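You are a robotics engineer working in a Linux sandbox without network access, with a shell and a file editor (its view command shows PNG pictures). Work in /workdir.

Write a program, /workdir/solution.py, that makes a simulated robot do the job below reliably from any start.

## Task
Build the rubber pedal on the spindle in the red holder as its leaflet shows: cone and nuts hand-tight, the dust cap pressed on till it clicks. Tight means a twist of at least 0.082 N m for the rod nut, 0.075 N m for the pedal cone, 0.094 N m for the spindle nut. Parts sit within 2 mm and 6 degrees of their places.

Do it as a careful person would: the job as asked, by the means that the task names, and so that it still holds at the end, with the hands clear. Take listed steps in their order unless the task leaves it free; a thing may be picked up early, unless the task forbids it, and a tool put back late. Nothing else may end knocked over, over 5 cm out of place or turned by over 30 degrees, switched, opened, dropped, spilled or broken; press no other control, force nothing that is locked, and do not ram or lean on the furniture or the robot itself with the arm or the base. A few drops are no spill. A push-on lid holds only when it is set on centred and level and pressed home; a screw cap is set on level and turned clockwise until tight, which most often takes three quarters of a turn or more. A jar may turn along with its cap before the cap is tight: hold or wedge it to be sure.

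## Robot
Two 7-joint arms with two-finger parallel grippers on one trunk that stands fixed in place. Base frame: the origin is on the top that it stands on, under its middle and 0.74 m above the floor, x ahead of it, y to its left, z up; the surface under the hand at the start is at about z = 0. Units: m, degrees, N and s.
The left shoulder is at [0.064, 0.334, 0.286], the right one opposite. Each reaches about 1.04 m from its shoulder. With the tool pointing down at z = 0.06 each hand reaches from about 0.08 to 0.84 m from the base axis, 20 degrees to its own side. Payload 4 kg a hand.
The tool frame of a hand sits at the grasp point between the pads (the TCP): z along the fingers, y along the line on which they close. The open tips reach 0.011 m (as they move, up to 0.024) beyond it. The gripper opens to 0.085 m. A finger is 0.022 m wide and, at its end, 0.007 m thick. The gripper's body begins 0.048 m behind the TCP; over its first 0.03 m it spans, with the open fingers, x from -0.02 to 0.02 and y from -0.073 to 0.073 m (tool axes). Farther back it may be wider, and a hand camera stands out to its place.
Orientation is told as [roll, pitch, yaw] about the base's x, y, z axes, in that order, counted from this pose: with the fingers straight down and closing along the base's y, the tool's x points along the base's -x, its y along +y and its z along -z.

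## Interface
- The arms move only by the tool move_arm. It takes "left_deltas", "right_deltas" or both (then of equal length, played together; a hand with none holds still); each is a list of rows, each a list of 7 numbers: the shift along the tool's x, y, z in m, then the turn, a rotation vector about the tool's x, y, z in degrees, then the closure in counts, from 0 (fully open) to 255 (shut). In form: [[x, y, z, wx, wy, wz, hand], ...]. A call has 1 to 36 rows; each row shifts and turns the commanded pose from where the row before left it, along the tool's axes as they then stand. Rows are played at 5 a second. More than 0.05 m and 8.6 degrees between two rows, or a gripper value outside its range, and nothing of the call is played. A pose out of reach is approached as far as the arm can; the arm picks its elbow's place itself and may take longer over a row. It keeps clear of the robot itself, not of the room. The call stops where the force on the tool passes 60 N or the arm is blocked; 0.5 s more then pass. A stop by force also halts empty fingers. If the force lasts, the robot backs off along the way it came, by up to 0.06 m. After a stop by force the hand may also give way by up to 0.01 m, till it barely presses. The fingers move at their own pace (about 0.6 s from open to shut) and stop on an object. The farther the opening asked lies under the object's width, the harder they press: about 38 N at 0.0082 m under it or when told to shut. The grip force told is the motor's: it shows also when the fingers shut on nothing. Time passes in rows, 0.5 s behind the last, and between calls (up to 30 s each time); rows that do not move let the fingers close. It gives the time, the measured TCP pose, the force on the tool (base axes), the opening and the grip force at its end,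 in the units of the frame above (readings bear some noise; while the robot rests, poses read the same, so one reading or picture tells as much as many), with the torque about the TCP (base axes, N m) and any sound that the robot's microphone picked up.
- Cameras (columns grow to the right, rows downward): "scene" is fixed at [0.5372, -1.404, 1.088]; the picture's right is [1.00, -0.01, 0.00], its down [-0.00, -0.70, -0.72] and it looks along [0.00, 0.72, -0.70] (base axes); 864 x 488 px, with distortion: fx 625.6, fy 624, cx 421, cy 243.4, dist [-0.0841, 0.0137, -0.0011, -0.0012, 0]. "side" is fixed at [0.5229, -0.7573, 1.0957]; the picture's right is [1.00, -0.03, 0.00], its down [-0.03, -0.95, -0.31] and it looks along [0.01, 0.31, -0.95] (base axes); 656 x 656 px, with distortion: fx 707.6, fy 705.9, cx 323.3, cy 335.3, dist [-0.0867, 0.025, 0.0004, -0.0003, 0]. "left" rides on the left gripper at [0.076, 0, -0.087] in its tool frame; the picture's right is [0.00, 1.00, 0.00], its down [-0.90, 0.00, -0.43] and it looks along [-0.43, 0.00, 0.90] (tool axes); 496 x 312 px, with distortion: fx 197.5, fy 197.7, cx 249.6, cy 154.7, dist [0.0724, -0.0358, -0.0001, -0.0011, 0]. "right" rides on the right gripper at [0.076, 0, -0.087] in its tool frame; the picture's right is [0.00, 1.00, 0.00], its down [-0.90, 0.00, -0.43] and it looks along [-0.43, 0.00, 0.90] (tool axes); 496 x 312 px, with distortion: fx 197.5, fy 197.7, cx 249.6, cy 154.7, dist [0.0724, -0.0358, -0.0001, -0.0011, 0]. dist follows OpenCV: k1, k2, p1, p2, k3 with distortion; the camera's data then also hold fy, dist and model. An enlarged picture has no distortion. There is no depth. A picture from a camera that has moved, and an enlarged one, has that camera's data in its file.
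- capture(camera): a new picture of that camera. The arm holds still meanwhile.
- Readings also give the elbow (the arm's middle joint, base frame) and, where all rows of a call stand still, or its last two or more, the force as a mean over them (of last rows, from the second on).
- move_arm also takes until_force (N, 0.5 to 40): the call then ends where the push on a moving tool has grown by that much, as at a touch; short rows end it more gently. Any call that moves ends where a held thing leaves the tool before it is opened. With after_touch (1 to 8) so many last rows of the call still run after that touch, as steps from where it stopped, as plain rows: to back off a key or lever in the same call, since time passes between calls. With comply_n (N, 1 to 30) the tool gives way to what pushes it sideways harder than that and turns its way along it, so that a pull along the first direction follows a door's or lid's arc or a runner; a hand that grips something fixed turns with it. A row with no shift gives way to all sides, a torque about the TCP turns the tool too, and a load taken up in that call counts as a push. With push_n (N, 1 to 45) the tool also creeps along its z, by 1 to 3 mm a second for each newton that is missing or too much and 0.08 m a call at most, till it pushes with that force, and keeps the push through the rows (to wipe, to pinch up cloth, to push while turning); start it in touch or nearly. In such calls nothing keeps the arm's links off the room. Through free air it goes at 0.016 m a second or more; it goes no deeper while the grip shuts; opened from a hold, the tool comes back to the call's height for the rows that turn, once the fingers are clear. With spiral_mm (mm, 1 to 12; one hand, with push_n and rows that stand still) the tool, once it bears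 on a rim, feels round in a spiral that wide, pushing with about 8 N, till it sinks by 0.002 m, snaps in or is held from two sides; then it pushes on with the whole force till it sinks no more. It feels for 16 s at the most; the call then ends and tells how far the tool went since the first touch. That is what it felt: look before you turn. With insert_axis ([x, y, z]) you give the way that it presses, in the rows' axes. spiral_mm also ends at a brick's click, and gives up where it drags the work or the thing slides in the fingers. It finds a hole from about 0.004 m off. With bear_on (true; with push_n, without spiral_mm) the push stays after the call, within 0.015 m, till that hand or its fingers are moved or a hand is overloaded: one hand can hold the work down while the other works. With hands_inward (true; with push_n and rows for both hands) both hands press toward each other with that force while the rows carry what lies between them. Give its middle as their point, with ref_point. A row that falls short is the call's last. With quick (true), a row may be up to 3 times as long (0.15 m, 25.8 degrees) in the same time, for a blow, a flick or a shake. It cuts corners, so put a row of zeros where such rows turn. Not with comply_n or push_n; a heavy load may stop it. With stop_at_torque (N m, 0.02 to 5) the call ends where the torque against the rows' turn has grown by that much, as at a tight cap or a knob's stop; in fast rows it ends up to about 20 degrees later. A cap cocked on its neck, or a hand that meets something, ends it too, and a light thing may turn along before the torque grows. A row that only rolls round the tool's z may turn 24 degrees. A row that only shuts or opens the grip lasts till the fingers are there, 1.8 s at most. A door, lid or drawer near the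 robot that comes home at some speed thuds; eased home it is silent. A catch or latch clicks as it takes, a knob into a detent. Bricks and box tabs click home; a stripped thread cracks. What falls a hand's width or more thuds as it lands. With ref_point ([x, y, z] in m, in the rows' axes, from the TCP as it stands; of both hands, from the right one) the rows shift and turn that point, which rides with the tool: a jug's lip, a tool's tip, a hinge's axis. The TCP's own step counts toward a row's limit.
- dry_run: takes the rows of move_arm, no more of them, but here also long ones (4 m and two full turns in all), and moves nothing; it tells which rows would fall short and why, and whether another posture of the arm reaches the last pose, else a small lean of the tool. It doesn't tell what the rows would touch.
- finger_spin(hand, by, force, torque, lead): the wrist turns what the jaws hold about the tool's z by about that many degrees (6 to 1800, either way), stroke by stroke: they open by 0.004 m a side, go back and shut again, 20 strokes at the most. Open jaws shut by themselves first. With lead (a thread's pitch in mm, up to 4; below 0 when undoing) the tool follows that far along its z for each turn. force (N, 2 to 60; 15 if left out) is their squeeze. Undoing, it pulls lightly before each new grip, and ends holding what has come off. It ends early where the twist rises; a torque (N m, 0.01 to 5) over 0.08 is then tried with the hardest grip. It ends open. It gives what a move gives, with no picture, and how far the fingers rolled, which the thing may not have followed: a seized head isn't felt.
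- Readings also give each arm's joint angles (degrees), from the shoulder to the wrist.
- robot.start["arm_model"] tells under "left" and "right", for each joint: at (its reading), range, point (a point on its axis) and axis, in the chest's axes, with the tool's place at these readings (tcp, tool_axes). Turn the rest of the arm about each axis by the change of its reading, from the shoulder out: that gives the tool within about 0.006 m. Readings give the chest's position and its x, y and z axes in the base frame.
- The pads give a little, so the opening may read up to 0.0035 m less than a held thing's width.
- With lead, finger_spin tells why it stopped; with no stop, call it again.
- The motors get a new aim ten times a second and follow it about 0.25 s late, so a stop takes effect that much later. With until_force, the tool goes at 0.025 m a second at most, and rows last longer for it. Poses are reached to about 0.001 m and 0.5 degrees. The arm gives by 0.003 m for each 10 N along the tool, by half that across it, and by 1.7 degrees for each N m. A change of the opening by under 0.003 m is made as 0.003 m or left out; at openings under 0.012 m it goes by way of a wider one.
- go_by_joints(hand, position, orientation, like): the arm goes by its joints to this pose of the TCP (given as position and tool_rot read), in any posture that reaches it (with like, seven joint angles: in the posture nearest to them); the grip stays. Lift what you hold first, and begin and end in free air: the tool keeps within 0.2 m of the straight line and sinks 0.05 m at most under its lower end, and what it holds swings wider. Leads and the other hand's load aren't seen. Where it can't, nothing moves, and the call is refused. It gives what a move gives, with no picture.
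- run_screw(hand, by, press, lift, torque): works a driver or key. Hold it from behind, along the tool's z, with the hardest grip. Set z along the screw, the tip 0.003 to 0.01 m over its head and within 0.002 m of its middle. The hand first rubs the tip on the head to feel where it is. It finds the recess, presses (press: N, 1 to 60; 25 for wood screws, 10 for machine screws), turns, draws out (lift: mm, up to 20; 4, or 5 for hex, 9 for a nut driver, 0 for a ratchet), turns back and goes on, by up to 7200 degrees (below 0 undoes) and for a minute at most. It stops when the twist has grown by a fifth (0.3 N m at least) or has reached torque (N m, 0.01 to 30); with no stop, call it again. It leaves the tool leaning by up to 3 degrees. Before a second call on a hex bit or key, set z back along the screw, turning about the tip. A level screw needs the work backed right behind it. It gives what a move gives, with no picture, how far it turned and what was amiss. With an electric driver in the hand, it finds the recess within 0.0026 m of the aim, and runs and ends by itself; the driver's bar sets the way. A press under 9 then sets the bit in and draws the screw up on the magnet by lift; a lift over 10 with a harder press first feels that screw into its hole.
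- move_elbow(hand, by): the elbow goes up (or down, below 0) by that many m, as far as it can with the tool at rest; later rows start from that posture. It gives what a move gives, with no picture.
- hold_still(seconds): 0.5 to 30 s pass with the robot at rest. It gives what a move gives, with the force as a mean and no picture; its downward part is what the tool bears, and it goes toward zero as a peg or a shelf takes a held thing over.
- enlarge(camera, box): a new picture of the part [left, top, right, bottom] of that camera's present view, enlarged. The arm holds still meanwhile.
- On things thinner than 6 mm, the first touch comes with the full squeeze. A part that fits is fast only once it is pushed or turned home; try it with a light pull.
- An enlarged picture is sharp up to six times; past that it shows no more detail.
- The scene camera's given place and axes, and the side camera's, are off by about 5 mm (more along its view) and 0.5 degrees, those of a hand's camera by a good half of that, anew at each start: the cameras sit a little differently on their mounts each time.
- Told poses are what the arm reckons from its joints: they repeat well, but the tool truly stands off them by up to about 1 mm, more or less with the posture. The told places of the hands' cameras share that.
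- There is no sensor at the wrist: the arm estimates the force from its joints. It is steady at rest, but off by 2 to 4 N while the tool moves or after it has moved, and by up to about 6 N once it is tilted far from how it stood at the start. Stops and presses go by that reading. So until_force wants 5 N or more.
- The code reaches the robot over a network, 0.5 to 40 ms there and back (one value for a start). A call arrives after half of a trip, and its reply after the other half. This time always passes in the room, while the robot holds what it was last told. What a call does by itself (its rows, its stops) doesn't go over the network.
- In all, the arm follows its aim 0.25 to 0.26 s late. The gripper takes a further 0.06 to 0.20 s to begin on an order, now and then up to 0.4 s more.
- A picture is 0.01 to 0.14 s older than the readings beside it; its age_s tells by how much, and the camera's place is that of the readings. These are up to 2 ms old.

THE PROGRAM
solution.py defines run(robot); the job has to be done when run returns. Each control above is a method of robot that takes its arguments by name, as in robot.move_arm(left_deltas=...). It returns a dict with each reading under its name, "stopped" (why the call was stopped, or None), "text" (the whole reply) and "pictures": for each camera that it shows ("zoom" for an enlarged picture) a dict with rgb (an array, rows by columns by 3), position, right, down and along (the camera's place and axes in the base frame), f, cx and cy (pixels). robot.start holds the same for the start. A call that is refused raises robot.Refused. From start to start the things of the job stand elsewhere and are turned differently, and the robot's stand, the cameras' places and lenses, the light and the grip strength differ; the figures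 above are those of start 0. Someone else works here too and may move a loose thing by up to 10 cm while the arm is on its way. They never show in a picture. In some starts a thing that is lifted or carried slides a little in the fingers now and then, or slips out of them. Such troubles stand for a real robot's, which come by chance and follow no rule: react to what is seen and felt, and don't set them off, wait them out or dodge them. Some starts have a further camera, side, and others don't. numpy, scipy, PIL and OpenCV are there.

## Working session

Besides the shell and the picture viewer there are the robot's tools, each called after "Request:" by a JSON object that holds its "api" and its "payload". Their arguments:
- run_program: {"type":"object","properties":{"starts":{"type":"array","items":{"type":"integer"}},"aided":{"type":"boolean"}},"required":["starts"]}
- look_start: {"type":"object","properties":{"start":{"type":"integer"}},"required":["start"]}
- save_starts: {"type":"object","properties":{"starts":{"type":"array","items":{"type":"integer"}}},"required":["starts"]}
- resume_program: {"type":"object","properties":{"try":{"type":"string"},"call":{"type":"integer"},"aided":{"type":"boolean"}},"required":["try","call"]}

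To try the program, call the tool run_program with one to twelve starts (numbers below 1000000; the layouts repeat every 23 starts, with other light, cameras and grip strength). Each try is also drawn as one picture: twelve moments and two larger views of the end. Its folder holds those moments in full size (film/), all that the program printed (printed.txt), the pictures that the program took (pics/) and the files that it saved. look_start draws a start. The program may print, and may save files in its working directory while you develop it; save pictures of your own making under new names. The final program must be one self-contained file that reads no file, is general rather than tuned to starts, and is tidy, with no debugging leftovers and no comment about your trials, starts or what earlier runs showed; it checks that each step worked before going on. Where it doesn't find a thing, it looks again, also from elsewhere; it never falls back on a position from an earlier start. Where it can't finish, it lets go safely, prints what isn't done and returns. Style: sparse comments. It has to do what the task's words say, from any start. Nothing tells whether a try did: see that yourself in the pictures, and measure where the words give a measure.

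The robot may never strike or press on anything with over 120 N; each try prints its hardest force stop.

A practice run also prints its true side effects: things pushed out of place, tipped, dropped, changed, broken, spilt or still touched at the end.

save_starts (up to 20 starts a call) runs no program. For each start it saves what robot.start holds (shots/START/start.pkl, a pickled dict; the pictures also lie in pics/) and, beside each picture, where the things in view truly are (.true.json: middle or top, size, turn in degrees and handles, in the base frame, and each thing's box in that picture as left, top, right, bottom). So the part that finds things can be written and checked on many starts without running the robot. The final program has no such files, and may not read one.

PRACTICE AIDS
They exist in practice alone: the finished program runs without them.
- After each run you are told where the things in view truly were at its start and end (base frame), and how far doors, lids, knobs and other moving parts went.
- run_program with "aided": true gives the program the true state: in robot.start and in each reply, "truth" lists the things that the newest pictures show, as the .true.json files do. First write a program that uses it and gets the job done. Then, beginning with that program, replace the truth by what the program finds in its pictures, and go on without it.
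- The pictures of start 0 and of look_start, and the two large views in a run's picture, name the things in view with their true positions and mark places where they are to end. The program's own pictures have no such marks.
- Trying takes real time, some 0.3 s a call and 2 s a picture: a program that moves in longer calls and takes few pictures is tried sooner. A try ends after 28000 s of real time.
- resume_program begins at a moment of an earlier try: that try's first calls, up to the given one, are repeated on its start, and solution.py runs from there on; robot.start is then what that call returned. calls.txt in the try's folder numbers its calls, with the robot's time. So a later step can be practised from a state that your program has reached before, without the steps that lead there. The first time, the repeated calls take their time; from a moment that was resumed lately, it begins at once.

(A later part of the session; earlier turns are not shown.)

```bash
cd /workdir && cat src/g_handling.py
```

```text
FRONT, RELAY = -140, 200


def grip_for(kind, at, heading, width, tilt=0., roll=0., room=np.inf):
    """The part's pose in the tool's frame, pinched at that point, with that much room under the part.

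    Of a tilted pad only the lower corner reaches it.
    """
    s, c, depth = np.sin(np.radians(abs(tilt))), np.cos(np.radians(tilt)), min(kind.depth, at[2] + room - 0.4)
    if depth < 22 * s:
        x, back = np.sign(tilt) * (depth / (2 * s) - 11), depth / (2 * c)
    else:
        x, back = 0., (depth - 11 * s) / c
    R = attitude([heading, tilt, roll])
    return Pose(at - R @ [x, 0, tip_reach(width) - back], R).inverse()


def rights(grip):
    """Whether a part, taken like this as it lies, comes upright with the hand tilted by 50 and the camera above it."""
    return grip.R[:, 2] @ vec(0.766, 0, -0.643) > 0.99


class Place:
    """Where a part goes: its seat, the height at which it meets its guide, and the guide's outline and pose."""

    def __init__(self, seat, entry, outline, guide):
        self.seat, self.entry, self.outline, self.guide = seat, entry, outline, guide


class Handler(Finder):
    """Picks parts up and brings them over their places."""

    def __init__(self, robot):
        super().__init__(robot)
        self.width = self.shown = 0.
        self.taken, self.ready, self.tried = None, False, []

    def sight(self, part):
        """Measures a loose part from above; returns the view if it is there."""
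        kind = part.kind
        if part.stray and kind.plan[0, 2] < LOW:
            return self.examine(part, part.pose(kind.plan[0, 2] * UP))
        if not self.overlook(part.top, 185, without=[part]):
            return None
        view = self.camera.look(part.pose(kind.hull), 12)
        turns = [a + b for a in (range(0, 360, 90) if kind is BLOCK else [0]) for b in kind.turns]
        outline = self.visible(kind.outline, part.pose, [part])
        pose, share = spot(view, outline, part.pose, 8, [1, 1, 0.3, 0, 0, 3 * bool(kind.period)], turns)
        log('sight', kind.name, pose.p, pose.yaw, share, self.likeness(view, kind, pose), show=(view, outline, pose))
        if share > 0.38 and self.likeness(view, kind, pose) > 0.05:
            part.lay(kind, pose)
            return view
        return None

    def seatings(self, kind, grip, width, seat):
        """The ways to hold the part at its seat: cost, the part's pose, and how far above it the hand must let go."""
        space, options = Space(self.hand, self.obstacles(), width + 6), []
        for yaw in np.arange(0, 360, kind.period or 15):
            pose = seat @ Pose([0, 0, 0], about_z(yaw))
            tool = pose @ grip.inverse()
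            if not (self.hand.reaches(tool, 4) and self.hand.reaches(tool.moved((152 + 0.3 * kind.height - seat.p[2]) * UP), 4)):
                continue
            for above in (0, 2, 4, 6, 9, 12, 15, 18, 22, 26, 30, 35, 40, 45):
                room = space.clearance(tool.moved(above * UP))
                if room > 1.5:
                    _, bend, twist = np.abs(self.hand.posture(tool)[:3])
                    strain = twist / 15 + max(0, twist - 120) / 3 + max(0, bend - 75) / 2
                    options.append((2 * above + 3 * max(0, 4 - room) + strain, pose, above))
                    break
        return sorted(options, key=lambda o: o[0])

    def ways(self, part):
        """How a part may be turned. Of a block on its side, a look at both ends for the notch of its slot tells which is the top."""
        if part.way or part.kind not in FALLEN or part.kind.upright is not BLOCK:
            return [part.way] if part.way else part.kind.ways
        found = []
        for way in part.kind.ways:
            pose = part.pose @ way
            if not self.overlook(pose(66 * UP), 140, aside=120 * pose.R[:, 2], without=[part]):
                found.append((0.2, way))
                continue
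            view = self.camera.look(pose(66 * UP), 26)
            for rolled in [way @ Pose([0, 0, 0], about_z(a)) for a in range(0, 360, 90)]:
                notch, face = (np.median(view.tones((part.pose @ rolled)(model[:, :3])), 0)
                               for model in (oblong(1.5, 4, 66) + [9.5, 0, 0, 0, 0, 0], circle(5, 66)))
                log('end', np.linalg.norm(notch - face), show=(view, block_top_outline, part.pose @ rolled))
                found.append((np.linalg.norm(notch - face), rolled))
        return [max(found, key=lambda f: f[0])[1]]

    def surroundings(self, part):
        """The level on which a loose part or its stand rests, and the other solids that rise above that."""
        floor = self.holder.p[2] if part.on_stand() else part.pose(part.kind.hull)[:, 2].min()
        rows = np.array(self.obstacles([part]))
        return floor, rows[rows[:, 2] + rows[:, 14] > floor + 1.5]

    def hover(self, part, grip, width):
        """The tool's pose with the fingertips just over the part."""
        tool = part.pose @ grip.inverse()
        return tool.moved((part.pose(part.kind.hull)[:, 2].max() + 10 - tool(finger_points(width))[:, 2].min()) * UP)

    def grips(self, part, floor):
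        """The grips in reach, the easiest first: cost, grip, width, way, and a key if the part may be set on like that."""
        kind, options = part.kind, []
        for way, tilt, roll in itertools.product(self.ways(part), kind.tilts, steps(12 * (kind is OUTER_PLATE), 4)):
            for at, heading, width, awkward in kind.pinches(way):
                grip = grip_for(kind, at, heading, width, tilt, roll, part.pose.p[2] - floor)
                tool = part.pose @ grip.inverse()
                if abs(tool.R[2, 1]) > 0.26 or not (self.hand.reaches(tool, 3) and self.hand.reaches(tool.moved(30 * UP), 3)):
                    continue
                twist = abs(self.hand.posture(tool)[2])
                erect = kind is kind.upright or (rights(grip @ way) if kind in FALLEN else abs(tilt) > 38)
                cost = abs(tilt) / 2 + 8 * abs(roll) + twist / 20 + max(0, twist - 130) / 3 + awkward + 50 * (not erect)
                cost += 40 * sum(np.linalg.norm(old.p - tool.p) < 15 and angle_of(old.R.T @ tool.R) < 20 for old in self.tried)
                direct = kind is kind.upright or (erect and not awkward and kind.upright in (BARREL, REFLECTOR))
                key = (way, heading % (kind.period or 1), tilt, roll) if direct and part.pose.lean < 5 else None
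                options.append((cost + RELAY * (not key), grip, width, way, key))
        return sorted(options, key=lambda o: o[0])

    def plan_grip(self, part, seat):
        """The best grip, if there is any: the part's pose in the tool's frame, width, way, and whether it can be set on so."""
        kind, (floor, rows) = part.kind, self.surroundings(part)
        best, spaces, seated = (np.inf,), {}, {None: 0}
        for cost, grip, width, way, key in self.grips(part, floor):
            if cost >= best[0]:
                break
            if key not in seated:
                seated[key] = min((o[0] for o in self.seatings(kind.upright, grip @ way, width, seat)), default=RELAY)
            cost += seated[key]
            if cost >= best[0]:
                continue
            if width not in spaces:
                spaces[width] = Space(self.hand, rows, width + 11), Space(self.hand, self.obstacles(), width + 11)
            (space, whole), tool, hover = spaces[width], part.pose @ grip.inverse(), self.hover(part, grip, width)
            room = min(space.clearance(tool), 2 * space.clearance(hover) - 4)
            if room > 1 and space.lowest(tool) > floor - 1.5:
                cost += 4 * max(0, 9 - room) + 15 * self.hidden(part.pose(kind.face[::3]), hover(self.camera.mount.p), [part]).mean()
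                if cost < best[0] and whole.way(self.hand.pose, hover):
                    best = cost, grip, width, way, bool(key) and seated[key] < RELAY
        if best[1:]: log('grip', kind.name, type(kind).__name__, best[0], angles_of((part.pose @ best[1].inverse()).R), best[2], 'ready', best[4], 'slant', 180 - (best[1] @ best[3]).lean)
        return best[1:]

    def fetch(self, part, seat):
        """Takes a loose part up, wherever it has got to. One that lies badly is first set down in a better way."""
        if self.held and not self.ready:
            self.put_back()
        for _ in range(10):
            if self.held:
                return
            if part.lost:
                self.find_again(part)
            above = self.sight(part)
            if not above:
                self.give_up_on(part)
                continue
            plan = self.plan_grip(part, seat)
            if not plan:
                self.drag_clear(part)
                continue
            grip, width, way, self.ready = plan
            self.pick(part, grip, width, way, above)
            if not self.ready:
                self.relay()
        raise Trouble(f'the {part.kind.name} could not be taken up')

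    def drag_clear(self, part):
        """Drags a low part that the fingers cannot get round toward more room, with the shut fingertips on its face."""
        hand, kind, rows, options = self.hand, part.kind, self.surroundings(part)[1], []
        space, hull, face = Space(hand, rows, 0), part.pose(kind.hull), part.pose(kind.face[0, 2] * UP)
        ahead, tight = bearing(face - hand.shoulder), min(distances(hull, rows).min(), 3)
        for shift in [far * toward(a) for far in (25, 50) for a in range(0, 360, 20)]:
            rooms = [distances(hull + s * shift, rows).min() for s in (0.1, 0.3, 0.5, 0.75, 1)]
            if kind.height < LOW and min(rooms) > tight - 0.3 and self.holder.inverse()(face + shift)[1] > FRONT - 60:
                cost = max(0, np.linalg.norm(face + shift - hand.shoulder) - 650) / 4 - min(rooms[-1], 50)
                options += [(cost + abs(tilt - 30) / 4 + abs(side) / 30, shift, attitude([ahead + side, tilt, 0]))
                            for side in steps(150, 15) for tilt in (0, 15, 30, 45)]
        for _, shift, R in sorted(options, key=lambda o: o[0]):
            tip = finger_points(0) @ R.T
            tool = Pose(face - tip[tip[:, 2] < tip[:, 2].min() + 0.5].mean(0), R)
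            poses = [tool.moved(by) for by in (0 * UP, 15 * UP, shift / 2, shift)]
            if all(hand.reaches(pose, 3) and space.clearance(pose) > 2 for pose in poses):
                if Space(hand, self.obstacles(), 0).way(hand.pose, poses[1]):
                    break
        else:
            self.give_up_on(part)
            raise Trouble(f'the {kind.name} cannot be reached')
        log('drag', self.holder.R.T @ shift, angles_of(R))
        self.set_gap(0)
        self.travel(poses[1])
        hand.shift(-22 * UP, 1, until_force=6)
        log('drag touch', hand.pose.p - tool.p, hand.force)
        hand.shift(shift - 1.5 * UP, 2, until_force=15)
        log('dragged', hand.pose.p - tool.p - shift, hand.force)
        part.pose, part.stray = part.pose.moved((hand.pose.p - tool.p) * [1, 1, 0]), True
        self.rise()

    def confirm(self, part, above):
        """Measures the part under the fingers again, together with the view from above."""
        kind, turning = part.kind, 2 * bool(part.kind.period)
        view = self.camera.look(part.pose(kind.hull), 5)
        outline = self.visible(kind.outline, part.pose, [part])
        near, share = spot(view, outline, part.pose, 2 + (kind in FALLEN), [1, 1, 0.3, 0, 0, turning])
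        log('hover', near.p - part.pose.p, share, show=(view, outline, near))
        if share < (0.15 if kind in FALLEN else 0.3):
            part.stray = True
            raise Trouble(f'the {kind.name} has been moved')
        start = Pose((near.p + part.pose.p) / 2, near.R)
        part.pose, _ = fit_pose([above, view], outline, start, [1, 1, 1, 0, 0, turning])
        log('both', part.pose.p, part.pose.yaw, _)

    def pick(self, part, grip, width, way, above):
        hand, kind, thin = self.hand, part.kind, part.kind.height < 6 and part.pose.lean < 5 and not part.on_stand()
        self.tried.append(part.pose @ grip.inverse())
        self.set_gap(width + 11)
        self.travel(self.hover(part, grip, width))
        if self.ready:
            self.confirm(part, above)
        tool, part.stray = part.pose @ grip.inverse(), True
        hand.settle(self.hover(part, grip, width), tries=3)
        self.descend(tool)
        if thin and hand.shift(-5 * UP, 0.5, until_force=6):
            log('touch', tool.inverse()(hand.pose.p), hand.force, self.space().lowest(hand.pose))
            part.pose = part.pose.moved((hand.pose.p - tool.p) * UP)
        before, self.width = hand.pose, width
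        hand.grip(max(width - 10, 0))
        log('gap', hand.gap, hand.force)
        if not self.holding():
            self.give_up_on(part)
            raise Trouble(f'the {kind.name} was not gripped')
        self.tried.pop()
        self.taken, part.kind, part.pose = (kind, part.pose, way), kind.upright, part.pose @ way
        self.held, self.grip = part, before.inverse() @ part.pose
        across = self.grip(part.kind.hull)[:, 1]
        self.grip.p[1] -= (across.min() + across.max()) / 2
        if self.ready:
            self.check_grip(lifted=False)
        hand.shift((35 if kind is REFLECTOR else 14) * UP, 3)
        if self.ready:
            self.check_grip()

    def descend(self, tool):
        """Lowers the open fingers round a part."""
        for _ in range(2):
            if not self.hand.shift(tool.p - self.hand.pose.p, 3, until_force=8):
                break
        log('at', tool.inverse()(self.hand.pose.p))
        if np.linalg.norm(self.hand.pose.p - tool.p) > 2.4:
            raise Trouble('the fingers met something on their way down')

    def holding(self):
        return max(self.width - 4.5, 1.2) < self.hand.gap < self.width + 2.5

    def check_grip(self, lifted=True, pushed=False):
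        """Measures how the part sits in the fingers, and returns the share of it that lies on edges.

        Once lifted it may have slid along the pads; if pushed, it may have swung about them.
        """
        kind = self.held.kind
        if not self.holding():
            raise Trouble(f'the {kind.name} has slipped out')
        hull = (self.hand.pose @ self.grip)(kind.hull)
        view = self.camera.look(np.vstack([hull, hull - 8 * UP]), 6)
        tool, grip = view.told @ self.camera.told.inverse(), self.grip
        pose, pivot = tool @ grip, kind.pinch * UP
        normal = max((UP, pose.R[:, 2]), key=lambda way: abs(way @ (view.camera.p - pose(pivot))))
        axes = np.c_[np.cross(tool.R[:, 1], normal), tool.R[:, 1], normal]
        shown = kind.outline if lifted and not pushed else self.visible(kind.outline, pose, [self.held])

        def outline(eye):
            model = shown(eye)
            x, y, z = np.abs(grip(model[:, :3]).T)
            return model[(y < self.hand.gap / 2 - 0.7) | (x > 12) | (z > tip_reach(self.hand.gap))]

        def refined(starts, shifts, spread):
            start, _ = search(view, outline, starts, shifts, 1.5)
            return fit_pose([view], outline, start, spread, pivot, (4, 3, 2.5, 2), axes)

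        if lifted:
            before, long = pose, np.ptp(kind.hull, axis=0).max()
            pose, share = refined([before], np.zeros((1, 3)), [0.3, 0.3, 0.3, 0.5, 0.5, 1])
            swing, play = (16, 3) if long > 60 else (50 * pushed, 0.5)
            slides = [(UP, 0, 0.03)] if pushed else [(UP, 0.3 * kind.height + 2, 0.15), (np.cross(axes[:, 1], UP), 0.3 * long, 0.25)]
            found = [(pose, share, 0.)]
            for (way, far, margin), yaw in itertools.product(slides if pushed or share < 0.85 * self.shown else [], steps(play, 1.5)):
                starts = [before.turned(angle * axes[:, 1] + yaw * UP, before(pivot)) for angle in steps(swing, 2)]
                found.append((*refined(starts, steps(far, 0.4)[:, None] * way, [0.4, 0.4, 0.5, play, play, play + 0.5]), margin))
            pose, share, _ = max(found, key=lambda f: f[1] - f[2])
        else:
            pose, share = refined([pose], lattice(steps(3.5, 0.25), steps(1, 0.25), [0]) @ axes.T, [0.6, 0.6, 0.02, 0.5, 0.3, 1])
            self.shown = max(share, 0.6)
        self.grip = tool.inverse() @ pose
        log('held', self.grip(pivot) - grip(pivot), Rotation.from_matrix(self.grip.R @ grip.R.T).as_rotvec(degrees=True), share, self.hand.gap, '| true', true_offset(self, pose), show=(view, outline, pose))
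        return share

    def bring(self, place):
        """Holds the part just over its guide and notes its seat. Returns how far above the seat to let go."""
        part, kind = self.held, self.held.kind
        points = place.guide(place.outline(300 * UP)[:, :3])
        for _, part.seat, above in self.seatings(kind, self.grip, self.width, place.seat):
            lookout = self.lookout((part.seat @ self.grip.inverse()).R, points)
            if lookout and self.space().way(self.hand.pose, lookout):
                break
        else:
            self.ready = False
            raise Trouble(f'the {kind.name} cannot be set on as it is held')
        log('seat', angles_of((part.seat @ self.grip.inverse()).R), above)
        self.travel(lookout)
        view = self.camera.look(points, 5)
        seen, share = spot(view, place.outline, place.guide, 2.5, [1, 1, 0.3, 0, 0, 2 * (kind in (OUTER_PLATE, REFLECTOR))])
        log('target', seen.p - place.guide.p, wrap(seen.yaw - place.guide.yaw), share, show=(view, place.outline, seen))
        if share > 0.4:
            part.seat = seen @ place.guide.inverse() @ part.seat
        self.travel(self.tool_at(place.entry + 6 + 0.3 * kind.height))
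        self.check_grip()
        return above

    def tool_at(self, z, aside=(0, 0, 0)):
        """The tool's pose with the held part at the height z over its seat's place."""
        seat = self.held.seat
        return seat.moved((self.holder.p[2] + z - seat.p[2]) * UP + aside) @ self.grip.inverse()

    def lookout(self, R, points):
        """A pose of the tool from which the camera sees the points past the load, as steeply as may be."""
        space, middle = self.space(), points.mean(0)
        load = self.grip(self.held.kind.hull)
        blind = self.camera.pixel(Pose([0, 0, 0]), np.vstack([load, finger_points(self.hand.gap)]))
        heading = angles_of(R)[0]
        for out, aside, up in sorted(lattice(range(-220, 221, 10), (0, -25, 25, -50, 50), range(125, 290, 15)),
                                     key=lambda o: np.hypot(o[0], o[1]) + o[2] / 4):
            eye = middle + about_z(heading) @ [out, aside, up]
            tool = Pose(eye - R @ self.camera.mount.p, R)
            uv = self.camera.pixel(tool, points[::4])
            if self.sees(tool, points[::4], 0.04) and np.linalg.norm(uv[:, None] - blind, axis=2).min() > 10:
                if self.hand.reaches(tool, 2) and space.clearance(tool) > 15 and space.lowest(tool) > 105:
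                    return tool
        return None

    def height(self):
        return (self.hand.pose @ self.grip).p[2] - self.holder.p[2]

    def sink(self, z, step=1., force=8):
        """Lowers the held part to the height z; tells whether it got there."""
        for _ in range(4):
            before = self.height()
            stopped = self.hand.shift((z - before) * UP, step, until_force=force)
            log('sink', z, '->', (self.hand.pose @ self.grip).p - self.holder.p, self.hand.force, stopped)
            if not self.holding():
                raise Trouble(f'the {self.held.kind.name} has slipped out')
            if not stopped or before - self.height() < 2 or self.height() < z + 1.5:
                break
        return self.height() < z + 1.8

    def line_up(self, z, aside=(0, 0, 0), **options):
        """Settles the held part at the height z over its seat, and again if it has shifted in the fingers meanwhile."""
        for _ in range(3):
            before = self.grip
            self.hand.settle(self.tool_at(z, aside), before.p, **options)
            self.check_grip()
            if np.linalg.norm(self.grip.p - before.p) < 0.7:
                return

    def enter(self, z, depth):
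        """Threads the part on at the height z, feeling round a little if it stands on the guide's end."""
        hand = self.hand
        self.line_up(z + 5)
        log('settled', (hand.pose @ self.grip).p - self.held.seat.p)
        start, angles, stood = hand.aim, hand.angles, z
        for far, side in [(0, 0), *itertools.product((1.3, 2.6), (0, 180, 60, 240, 120, 300))]:
            if far:
                hand.play(hand.rows(start + far * toward(angles[0] + side), angles, 3) + hand.rest(1))
            if self.sink(z - depth) or self.height() < stood - 2.3:
                return
            stood = max(stood, self.height())
        raise Trouble(f'the {self.held.kind.name} does not go on')

    def let_go(self):
        self.hand.grip(self.width + 6)
        self.held.pose, self.held = self.hand.pose @ self.grip, None
        self.rise()

    def relay(self):
        """Sets the held part down in the next better way: upright if the grip allows that, else on its side."""
        (kind, _, way), upright = self.taken, self.held.kind
        if upright is not REFLECTOR and (kind is upright or rights(self.grip)):
            return self.set_aside(upright, UPRIGHT, self.grip)
        if kind not in FALLEN and abs(self.grip.R[2, 2]) < 0.79:
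            kind = next(other for other in FALLEN if other.upright is upright)
            way = min((kind.ways[0] @ Pose([0, 0, 0], about_z(a)) for a in range(360)), key=lambda w: (w @ self.grip.inverse()).R[2, 2])
        at, _, width, _ = kind.pinches(way)[0]
        return self.set_aside(kind, way, grip_for(kind, at, bearing(way.R[:, 2]), width, -40, room=0) @ way)

    def set_aside(self, kind, way, next_grip):
        """Sets the held part on a free place in front of the holder, turned that way, where the next grip can take it."""
        hand, space = self.hand, Space(self.hand, self.obstacles(), self.width + 11)
        places = self.holder(lattice(range(-220, 221, 20), range(FRONT, 61, 20), [kind.rest * (kind is INNER_PLATE)]))
        room = np.minimum(distances(places, space.rows).min(0), 70)
        for i in np.argsort(np.abs(np.linalg.norm(places - hand.shoulder, axis=1) - 620) / 10 - room):
            options = []
            for yaw in range(0, 360, 15) if room[i] > kind.radius + 8 else []:
                pose = Pose(places[i], about_z(yaw))
                tools = [pose.moved(z * UP) @ way @ grip.inverse() for grip in (self.grip, next_grip) for z in (0, 35, 120)]
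                if all(hand.reaches(tool, 16) and space.clearance(tool) > 8 for tool in tools):
                    options.append((max(max(abs(hand.posture(tool)[2]), 1.3 * hand.posture(tool)[1]) for tool in tools), pose, tools[1]))
            for _, pose, tool in sorted(options, key=lambda o: o[0])[:2]:
                if self.space().way(hand.pose, tool):
                    log('aside', type(kind).__name__, self.holder.inverse()(pose.p), pose.yaw, angles_of(tool.R))
                    return self.set_down(kind, pose, way)
        raise Trouble(f'there is no room to set the {kind.name} down')

    def put_back(self):
        self.set_down(*self.taken)

    def set_down(self, kind, pose, way):
        part, tool = self.held, pose @ way @ self.grip.inverse()
        self.travel(tool.moved(35 * UP))
        self.hand.settle(tool.moved(20 * UP))
        self.hand.shift(-23 * UP, 1.5, until_force=6)
        self.let_go()
        part.lay(kind, pose, way)
```

```bash
cd /workdir && cat src/f_finding.py src/i_run.py
```

```text
# The leaflet is an A3 board that leans back by 30 degrees; its frame is in the middle of its lower edge.

SLOPE = Pose([0, 0, 3], turn([-30, 0, 0]))


def leaflet_rim(margin):
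    x, z = 210 + margin, -margin
    return SLOPE(np.vstack([line((-x, 0, z), (x, 0, z), 30, 0.02), *(line((s * x, 0, 0), (s * x, 0, 150), 10, 0.05) for s in (-1, 1))])[:, :3])


def leaflet_solids(pose):
    back = [(0, 150 - y, 211, y, 0, 0, 258 - 3.46 * y) for y in (15, 30, 45, 60, 72)]
    return solids(pose @ SLOPE, (0, 2, 211, 4, 0, -2, 298)) + solids(pose, *back)


STATIONS = [(200, -40, 15, 20), (40, -80, 15, 10), (80, -160, 90, 10), (80, 0, 90, 20), (-280, -120, 60, 10),
            (-320, 70, 45, 20), (-340, 30, 0, 10)]
SHIFTS = ((0, 0, 0), (-50, -40, -50), (40, -30, -30))
LOW = 35


def looks(kind):
    """All the ways in which a part of that name may look."""
    return [kind.upright, *(other for other in UPSET if other.upright is kind.upright)]


class Finder(Bench):
    """Finds the leaflet and the loose parts."""

    def __init__(self, robot):
        super().__init__(robot)
        self.green, self.first_views, self.failures = None, [], []

    def greenness(self, view, points):
        return np.exp(-0.5 * (((view.tones(points) - self.green)[..., 1:] / 0.09) ** 2).sum(-1))

    def likeness(self, view, kind, pose):
        off = np.maximum(np.median(view.tones(pose(kind.face)), 0) - self.green, [-9, -9, -0.7]) - kind.tone
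        return np.exp(-0.5 * ((off / [0.5, 0.13, 0.2]) ** 2).sum())

    def find_leaflet(self, views):
        ring = self.holder(np.vstack([circle(radius, 0)[:, :3] for radius in (80, 100, 120)]))
        self.green = np.median(np.vstack([view.tones(ring)[view.inside(view.project(ring))] for view in views]), 0)
        best = vec(0, 180, 0)
        for half, step in (((150, 100, 30), (15, 10, 3)), ((16, 12, 4), (2, 2, 1))):
            options = best + lattice(*map(steps, half, step))
            poses = [self.holder @ Pose([u, v, 0], about_z(yaw)) for u, v, yaw in options]
            inner, outer = (np.array([pose(rim) for pose in poses]) for rim in (leaflet_rim(-step[1]), leaflet_rim(step[1])))
            scores = sum(((self.greenness(view, outer) - self.greenness(view, inner))
                          * view.inside(view.project(inner)) * view.inside(view.project(outer))).mean(1) for view in views)
            best = options[scores.argmax()]
        log('leaflet', best, scores.max())
        if scores.max() < 0.5:
            raise Trouble('the leaflet was not found')
        leaflet = poses[scores.argmax()]
        self.scenery['leaflet'] = leaflet_solids(leaflet) + solids(leaflet, (0, 400, 900, 200, 0, 0, 1200))

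    def merit(self, views, kind, pose):
        """Refines the pose in each view that shows it; returns the best, and how sure the best two are of the part."""
        found = []
        for view in views:
            if view.inside(view.project(pose(kind.face)), 8).all() and not self.hidden(pose(kind.face[:1]), view.camera.p, self.parts).any():
                seen, _ = fit_pose([view], kind.outline, pose, [1, 1, 0.1, 0, 0, 3 * bool(kind.period)], reaches=(3, 2))
                model = placed(kind.outline(seen.inverse()(view.camera.p)), seen)
                found.append((seen, view.agreement(model, 0.5) * self.likeness(view, kind, seen)))
        found = sorted(found, key=lambda f: -f[1])[:2] or [(pose, 0.)]
        return found[0][0], 0.7 * found[0][1] + 0.3 * found[-1][1] * (0.8 if len(found) == 1 else 1)

    def candidates(self, views, kind, rest):
        """The places in the panoramas that look like the part, the likeliest first."""
        found = []
        for view in views:
            near, far = view.on_level(view.size * [[0.5, 1], [0.5, 0]], kind.plan[0, 2])
            frame = Pose((near + far) / 2 * [1, 1, 0] + (self.holder.p[2] + rest) * UP, about_z(bearing(far - near)))
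            peaks = kind.matches(view, frame, (np.linalg.norm(far - near) / 2, 380), 0.6, 60)
            peaks = [(pose, score * self.likeness(view, kind, pose)) for pose, score in peaks]
            peaks = [peak for peak in peaks if peak[1] > 0.1 and not self.hidden(peak[0](kind.face[:1]), view.camera.p, self.parts).any()]
            found += [self.merit(views, kind, pose) for pose, _ in sorted(peaks, key=lambda peak: -peak[1])[:5]]
        return sorted(found, key=lambda f: -f[1])

    def survey(self, shift=(0, 0, 0)):
        """Panoramas of the whole bench, from stations in the holder's frame: x, y, heading and tilt."""
        views = []
        self.set_gap(85)
        for x, y, heading, tilt in STATIONS:
            tool = self.camera.tool_for(self.holder(vec(x, y, 420) + shift), [self.holder.yaw + heading, tilt, 0])
            if self.hand.reaches(tool, 12 * any(shift)) and self.space().clearance(tool) > 20:
                self.travel(tool)
                views.append(self.camera.panorama())
        return views

    def missing(self):
        return [part for part in self.parts if part.lost]

    def gather(self, views, least):
        """Lays the lost parts where the views show them, the surest first. A stray one may have fallen over."""
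        wanted = {(part.kind.upright, part.kind.upright.rest) for part in self.missing()}
        wanted |= {(kind, 0) for part in self.missing() if part.stray for kind in looks(part.kind)}
        found = [(kind, pose, merit - self.doubt(pose)) for kind, rest in wanted for pose, merit in self.candidates(views, kind, rest)]
        for kind, pose, merit in sorted(found, key=lambda f: -f[2]):
            parts = [part for part in self.missing() if part.kind.upright is kind.upright]
            if parts and merit > least and self.vacant(kind, pose, self.parts, self.scenery['holder']):
                log('found', kind.name, type(kind).__name__, kind.height, pose.p, pose.yaw, merit)
                parts[0].lay(kind, pose)

    def doubt(self, pose):
        """A place is less likely if it has misled before, if it is in the air off the stands, or if it is far out."""
        failures = sum(np.linalg.norm((pose.p - place)[:2]) < 7 for place in self.failures)
        afloat = pose.p[2] > 8 and all(np.linalg.norm(pose.p - part.home.p) > 10 for part in self.parts if part.home)
        return 0.2 * failures + 0.15 * (afloat and any(part.stray for part in self.missing())) + max(0, np.linalg.norm(pose.p - self.holder.p) - 330) / 1000

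    def vacant(self, kind, pose, parts, scenery=()):
        footprints = np.array([*scenery, *(row for part in parts for row in part.solids())])
        footprints[:, 14] = 200
        return distances(pose(kind.face), footprints).min() > 0

    def give_up_on(self, part):
        """The part is not where, or not how, it seemed to lie."""
        self.failures.append(part.pose.p)
        part.lose()

    def take_stock(self):
        for shift in SHIFTS:
            views = self.survey(shift)
            if not self.first_views:
                self.first_views = views
                self.find_leaflet(views)
            self.gather(views, 0.3)
            if not self.missing():
                break
        else:
            raise Trouble('not found: ' + ', '.join(part.kind.name for part in self.missing()))
        rings = [part for part in self.parts if SUPPORTS.get(part.kind) is PEG]
        board = max((a.pose.p - b.pose.p for a in rings for b in rings), key=np.linalg.norm)
        for part in rings:
            part.lay(part.kind, Pose(part.pose.p, about_z(bearing(board))))

    def changes(self, before, now):
        """Where a panorama shows something that the one before did not, and where no known part accounts for that."""
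        places = now.on_level(np.dstack(np.meshgrid(*map(np.arange, now.size))), self.holder.p[2])
        old, new, near = before.tones(places), tone(now.image), np.ones((5, 5))
        off = np.maximum(np.maximum(cv2.erode(old, near) - new, new - cv2.dilate(old, near)), 0)
        changed = np.minimum(((off / [0.6, 0.1, 0.1]) ** 2).sum(2), 1) * (1 - self.greenness(now, places))
        known = np.zeros(changed.shape, np.uint8)
        for part in self.parts:
            for kind, pose in ((part.kind, part.pose), (part.kind.upright, part.home)):
                if pose and not part.lost and now.inside(now.project(pose(kind.hull))).any():
                    cv2.fillConvexPoly(known, cv2.convexHull(np.int32(now.project(pose(kind.hull)))), 1)
        free = np.float32(1 - cv2.dilate(known, np.ones((7, 7))))
        return np.float32(changed * free), free

    def arrivals(self, views, radius):
        """The places to which something of that size has come since the first survey, the plainest first."""
        z, x, y = np.meshgrid((3, 11, 19), steps(480, 3), np.arange(-330, 200, 3), indexing='ij')
        grid = self.holder(np.stack([x, y, z], -1))
        votes, voters = np.zeros((2, *grid.shape[:3]))
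        for before, now in itertools.product(self.first_views, views):
            if np.linalg.norm(before.camera.p - now.camera.p) < 10:
                uv = now.project(grid)
                changed, free = (sample(cv2.GaussianBlur(mask, (0, 0), max(5, radius / 2)), uv) for mask in self.changes(before, now))
                votes, voters = votes + changed * now.inside(uv, 8), voters + free * now.inside(uv, 8)
        scores = votes / (voters + 0.7)
        log('arrivals', [(round(scores[:, i, j].max(), 2), self.holder.inverse()(grid[scores[:, i, j].argmax(), i, j]).round()) for i, j in summits(scores.max(0), 11, 0.1)[:8]])
        return [grid[scores[:, i, j].argmax(), i, j] for i, j in summits(scores.max(0), 11, 0.15)[:6]]

    def leaning_poses(self, views, kind, point, others):
        """The poses, level or leaning, in which the views show a part with its top near the point. Each with its merit."""
        outline, top, half, starts = TURNED.get(kind, kind.outline), kind.plan[0, 2] * UP, 8 + kind.radius / 2, []
        for lean, side in [(0, 0), *itertools.product(range(14, 75 if kind.radius < 15 else 45, 14), range(0, 360, 30))]:
            R = turn(lean * toward(side))
            match, _ = kind.matches(views[0], Pose(point - R @ top, R), (half, half), 0.4)[0]
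            for end in range(0, kind.period or 1, 180):
                pose = kind.unrolled(match @ Pose([0, 0, 0], about_z(end)))
                ray = views[0].camera.p - pose(top)
                shifts = steps(22, 0.8)[:, None] * np.r_[ray / np.linalg.norm(ray), 0, 0, 0]
                scores = sum(view.agreement(posed(outline, pose)(view.camera.p) + shifts[:, None], 3.) for view in views)
                starts.append((scores.max(), pose.moved(shifts[scores.argmax(), :3]), lean))
        best = sorted(starts, key=lambda start: -start[0])[:7]
        for give, pose in [(0, pose) for _, pose, lean in starts if not lean] + [(6, pose) for _, pose, _ in best]:
            shown = self.visible(outline, pose, others)
            for reaches in ((12, 9, 6), (6, 4, 2.5, 2)):
                pose = kind.unrolled(fit_pose(views, shown, pose, [1, 1, 2, give, give, 4], top, reaches)[0])
            fit = np.mean([view.agreement(posed(shown, pose)(view.camera.p)) for view in views])
            if pose(kind.hull)[:, 2].min() > self.holder.p[2] - 3.5 and (pose.lean > 5 or not give):
                if self.vacant(kind, pose, [p for p in self.parts if p not in others], solids(self.holder, POST)):
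                    yield (fit - give / 150 + kind.bonus * (fit > 0.5)) * max(self.likeness(view, kind, pose) for view in views) ** 0.3, kind, pose

    def examine(self, part, point):
        """Looks from three sides for a stray part at the point, where it may lean or lie on something.

        Returns the view from above if it is there.
        """
        kinds = [kind for kind in looks(part.kind) if kind.plan[0, 2] < LOW]
        views = []
        for aside in ((0, 0, 0), (-70, -60, -20), (70, -60, -20)):
            if self.overlook(point, 185, aside=self.holder.R @ aside, without=[part]):
                views.append(self.camera.look(point, 1.4 * max(kind.radius for kind in kinds) + 12))
        found = [f for kind in kinds for f in self.leaning_poses(views, kind, point, [part])] if len(views) > 1 else []
        merit, kind, pose = max(found, key=lambda f: f[0], default=(0, None, None))
        if kind: log('examine', kind.name, type(kind).__name__, self.holder.inverse()(pose.p), pose.lean, merit, {type(k).__name__: round(max([f[0] for f in found if f[1] is k], default=0), 2) for k in kinds}, len(views), show=(views[0], kind.outline, pose))
        if merit < 0.4:
            return None
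        same = kind is part.kind and not part.lost
        if same and kind.period == 180 and pose.R[:, 0] @ part.pose.R[:, 0] < 0:
            pose = pose @ Pose([0, 0, 0], about_z(180))
        part.lay(kind, pose, part.way if same else None)
        return views[0]

    def find_again(self, part):
        """Looks for a part that is not where it was: first round that place, then all over the bench."""
        place, near = part.pose.p * [1, 1, 0], []
        out = toward(bearing(place - self.hand.shoulder))
        self.set_gap(85)
        for ahead in (-60, 0, 60):
            if self.overlook(place + ahead * out + 70 * UP, 300, aside=-70 * out, without=self.parts):
                near.append(self.camera.panorama())
        self.gather(near, 0.5)
        for shift in SHIFTS:
            if not part.lost:
                return
            views = self.survey(shift)
            self.gather(near + views, 0.5)
            if part.lost and not any(self.examine(part, point) for point in self.arrivals(views, part.kind.upright.radius)):
                self.gather(near + views, 0.3)
        if part.lost:
            raise Trouble(f'the {part.kind.name} was not found again')


def run(robot):
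    builder = Builder(robot)
    try:
        builder.prepare()
        builder.build()
        print('The pedal is built.')
    except Exception as trouble:
        print(f'Stopped: {trouble}. Not done:', ', '.join(step[0].name for step in builder.steps()[builder.done:]))
    with contextlib.suppress(Trouble, robot.Refused):
        builder.withdraw()
```

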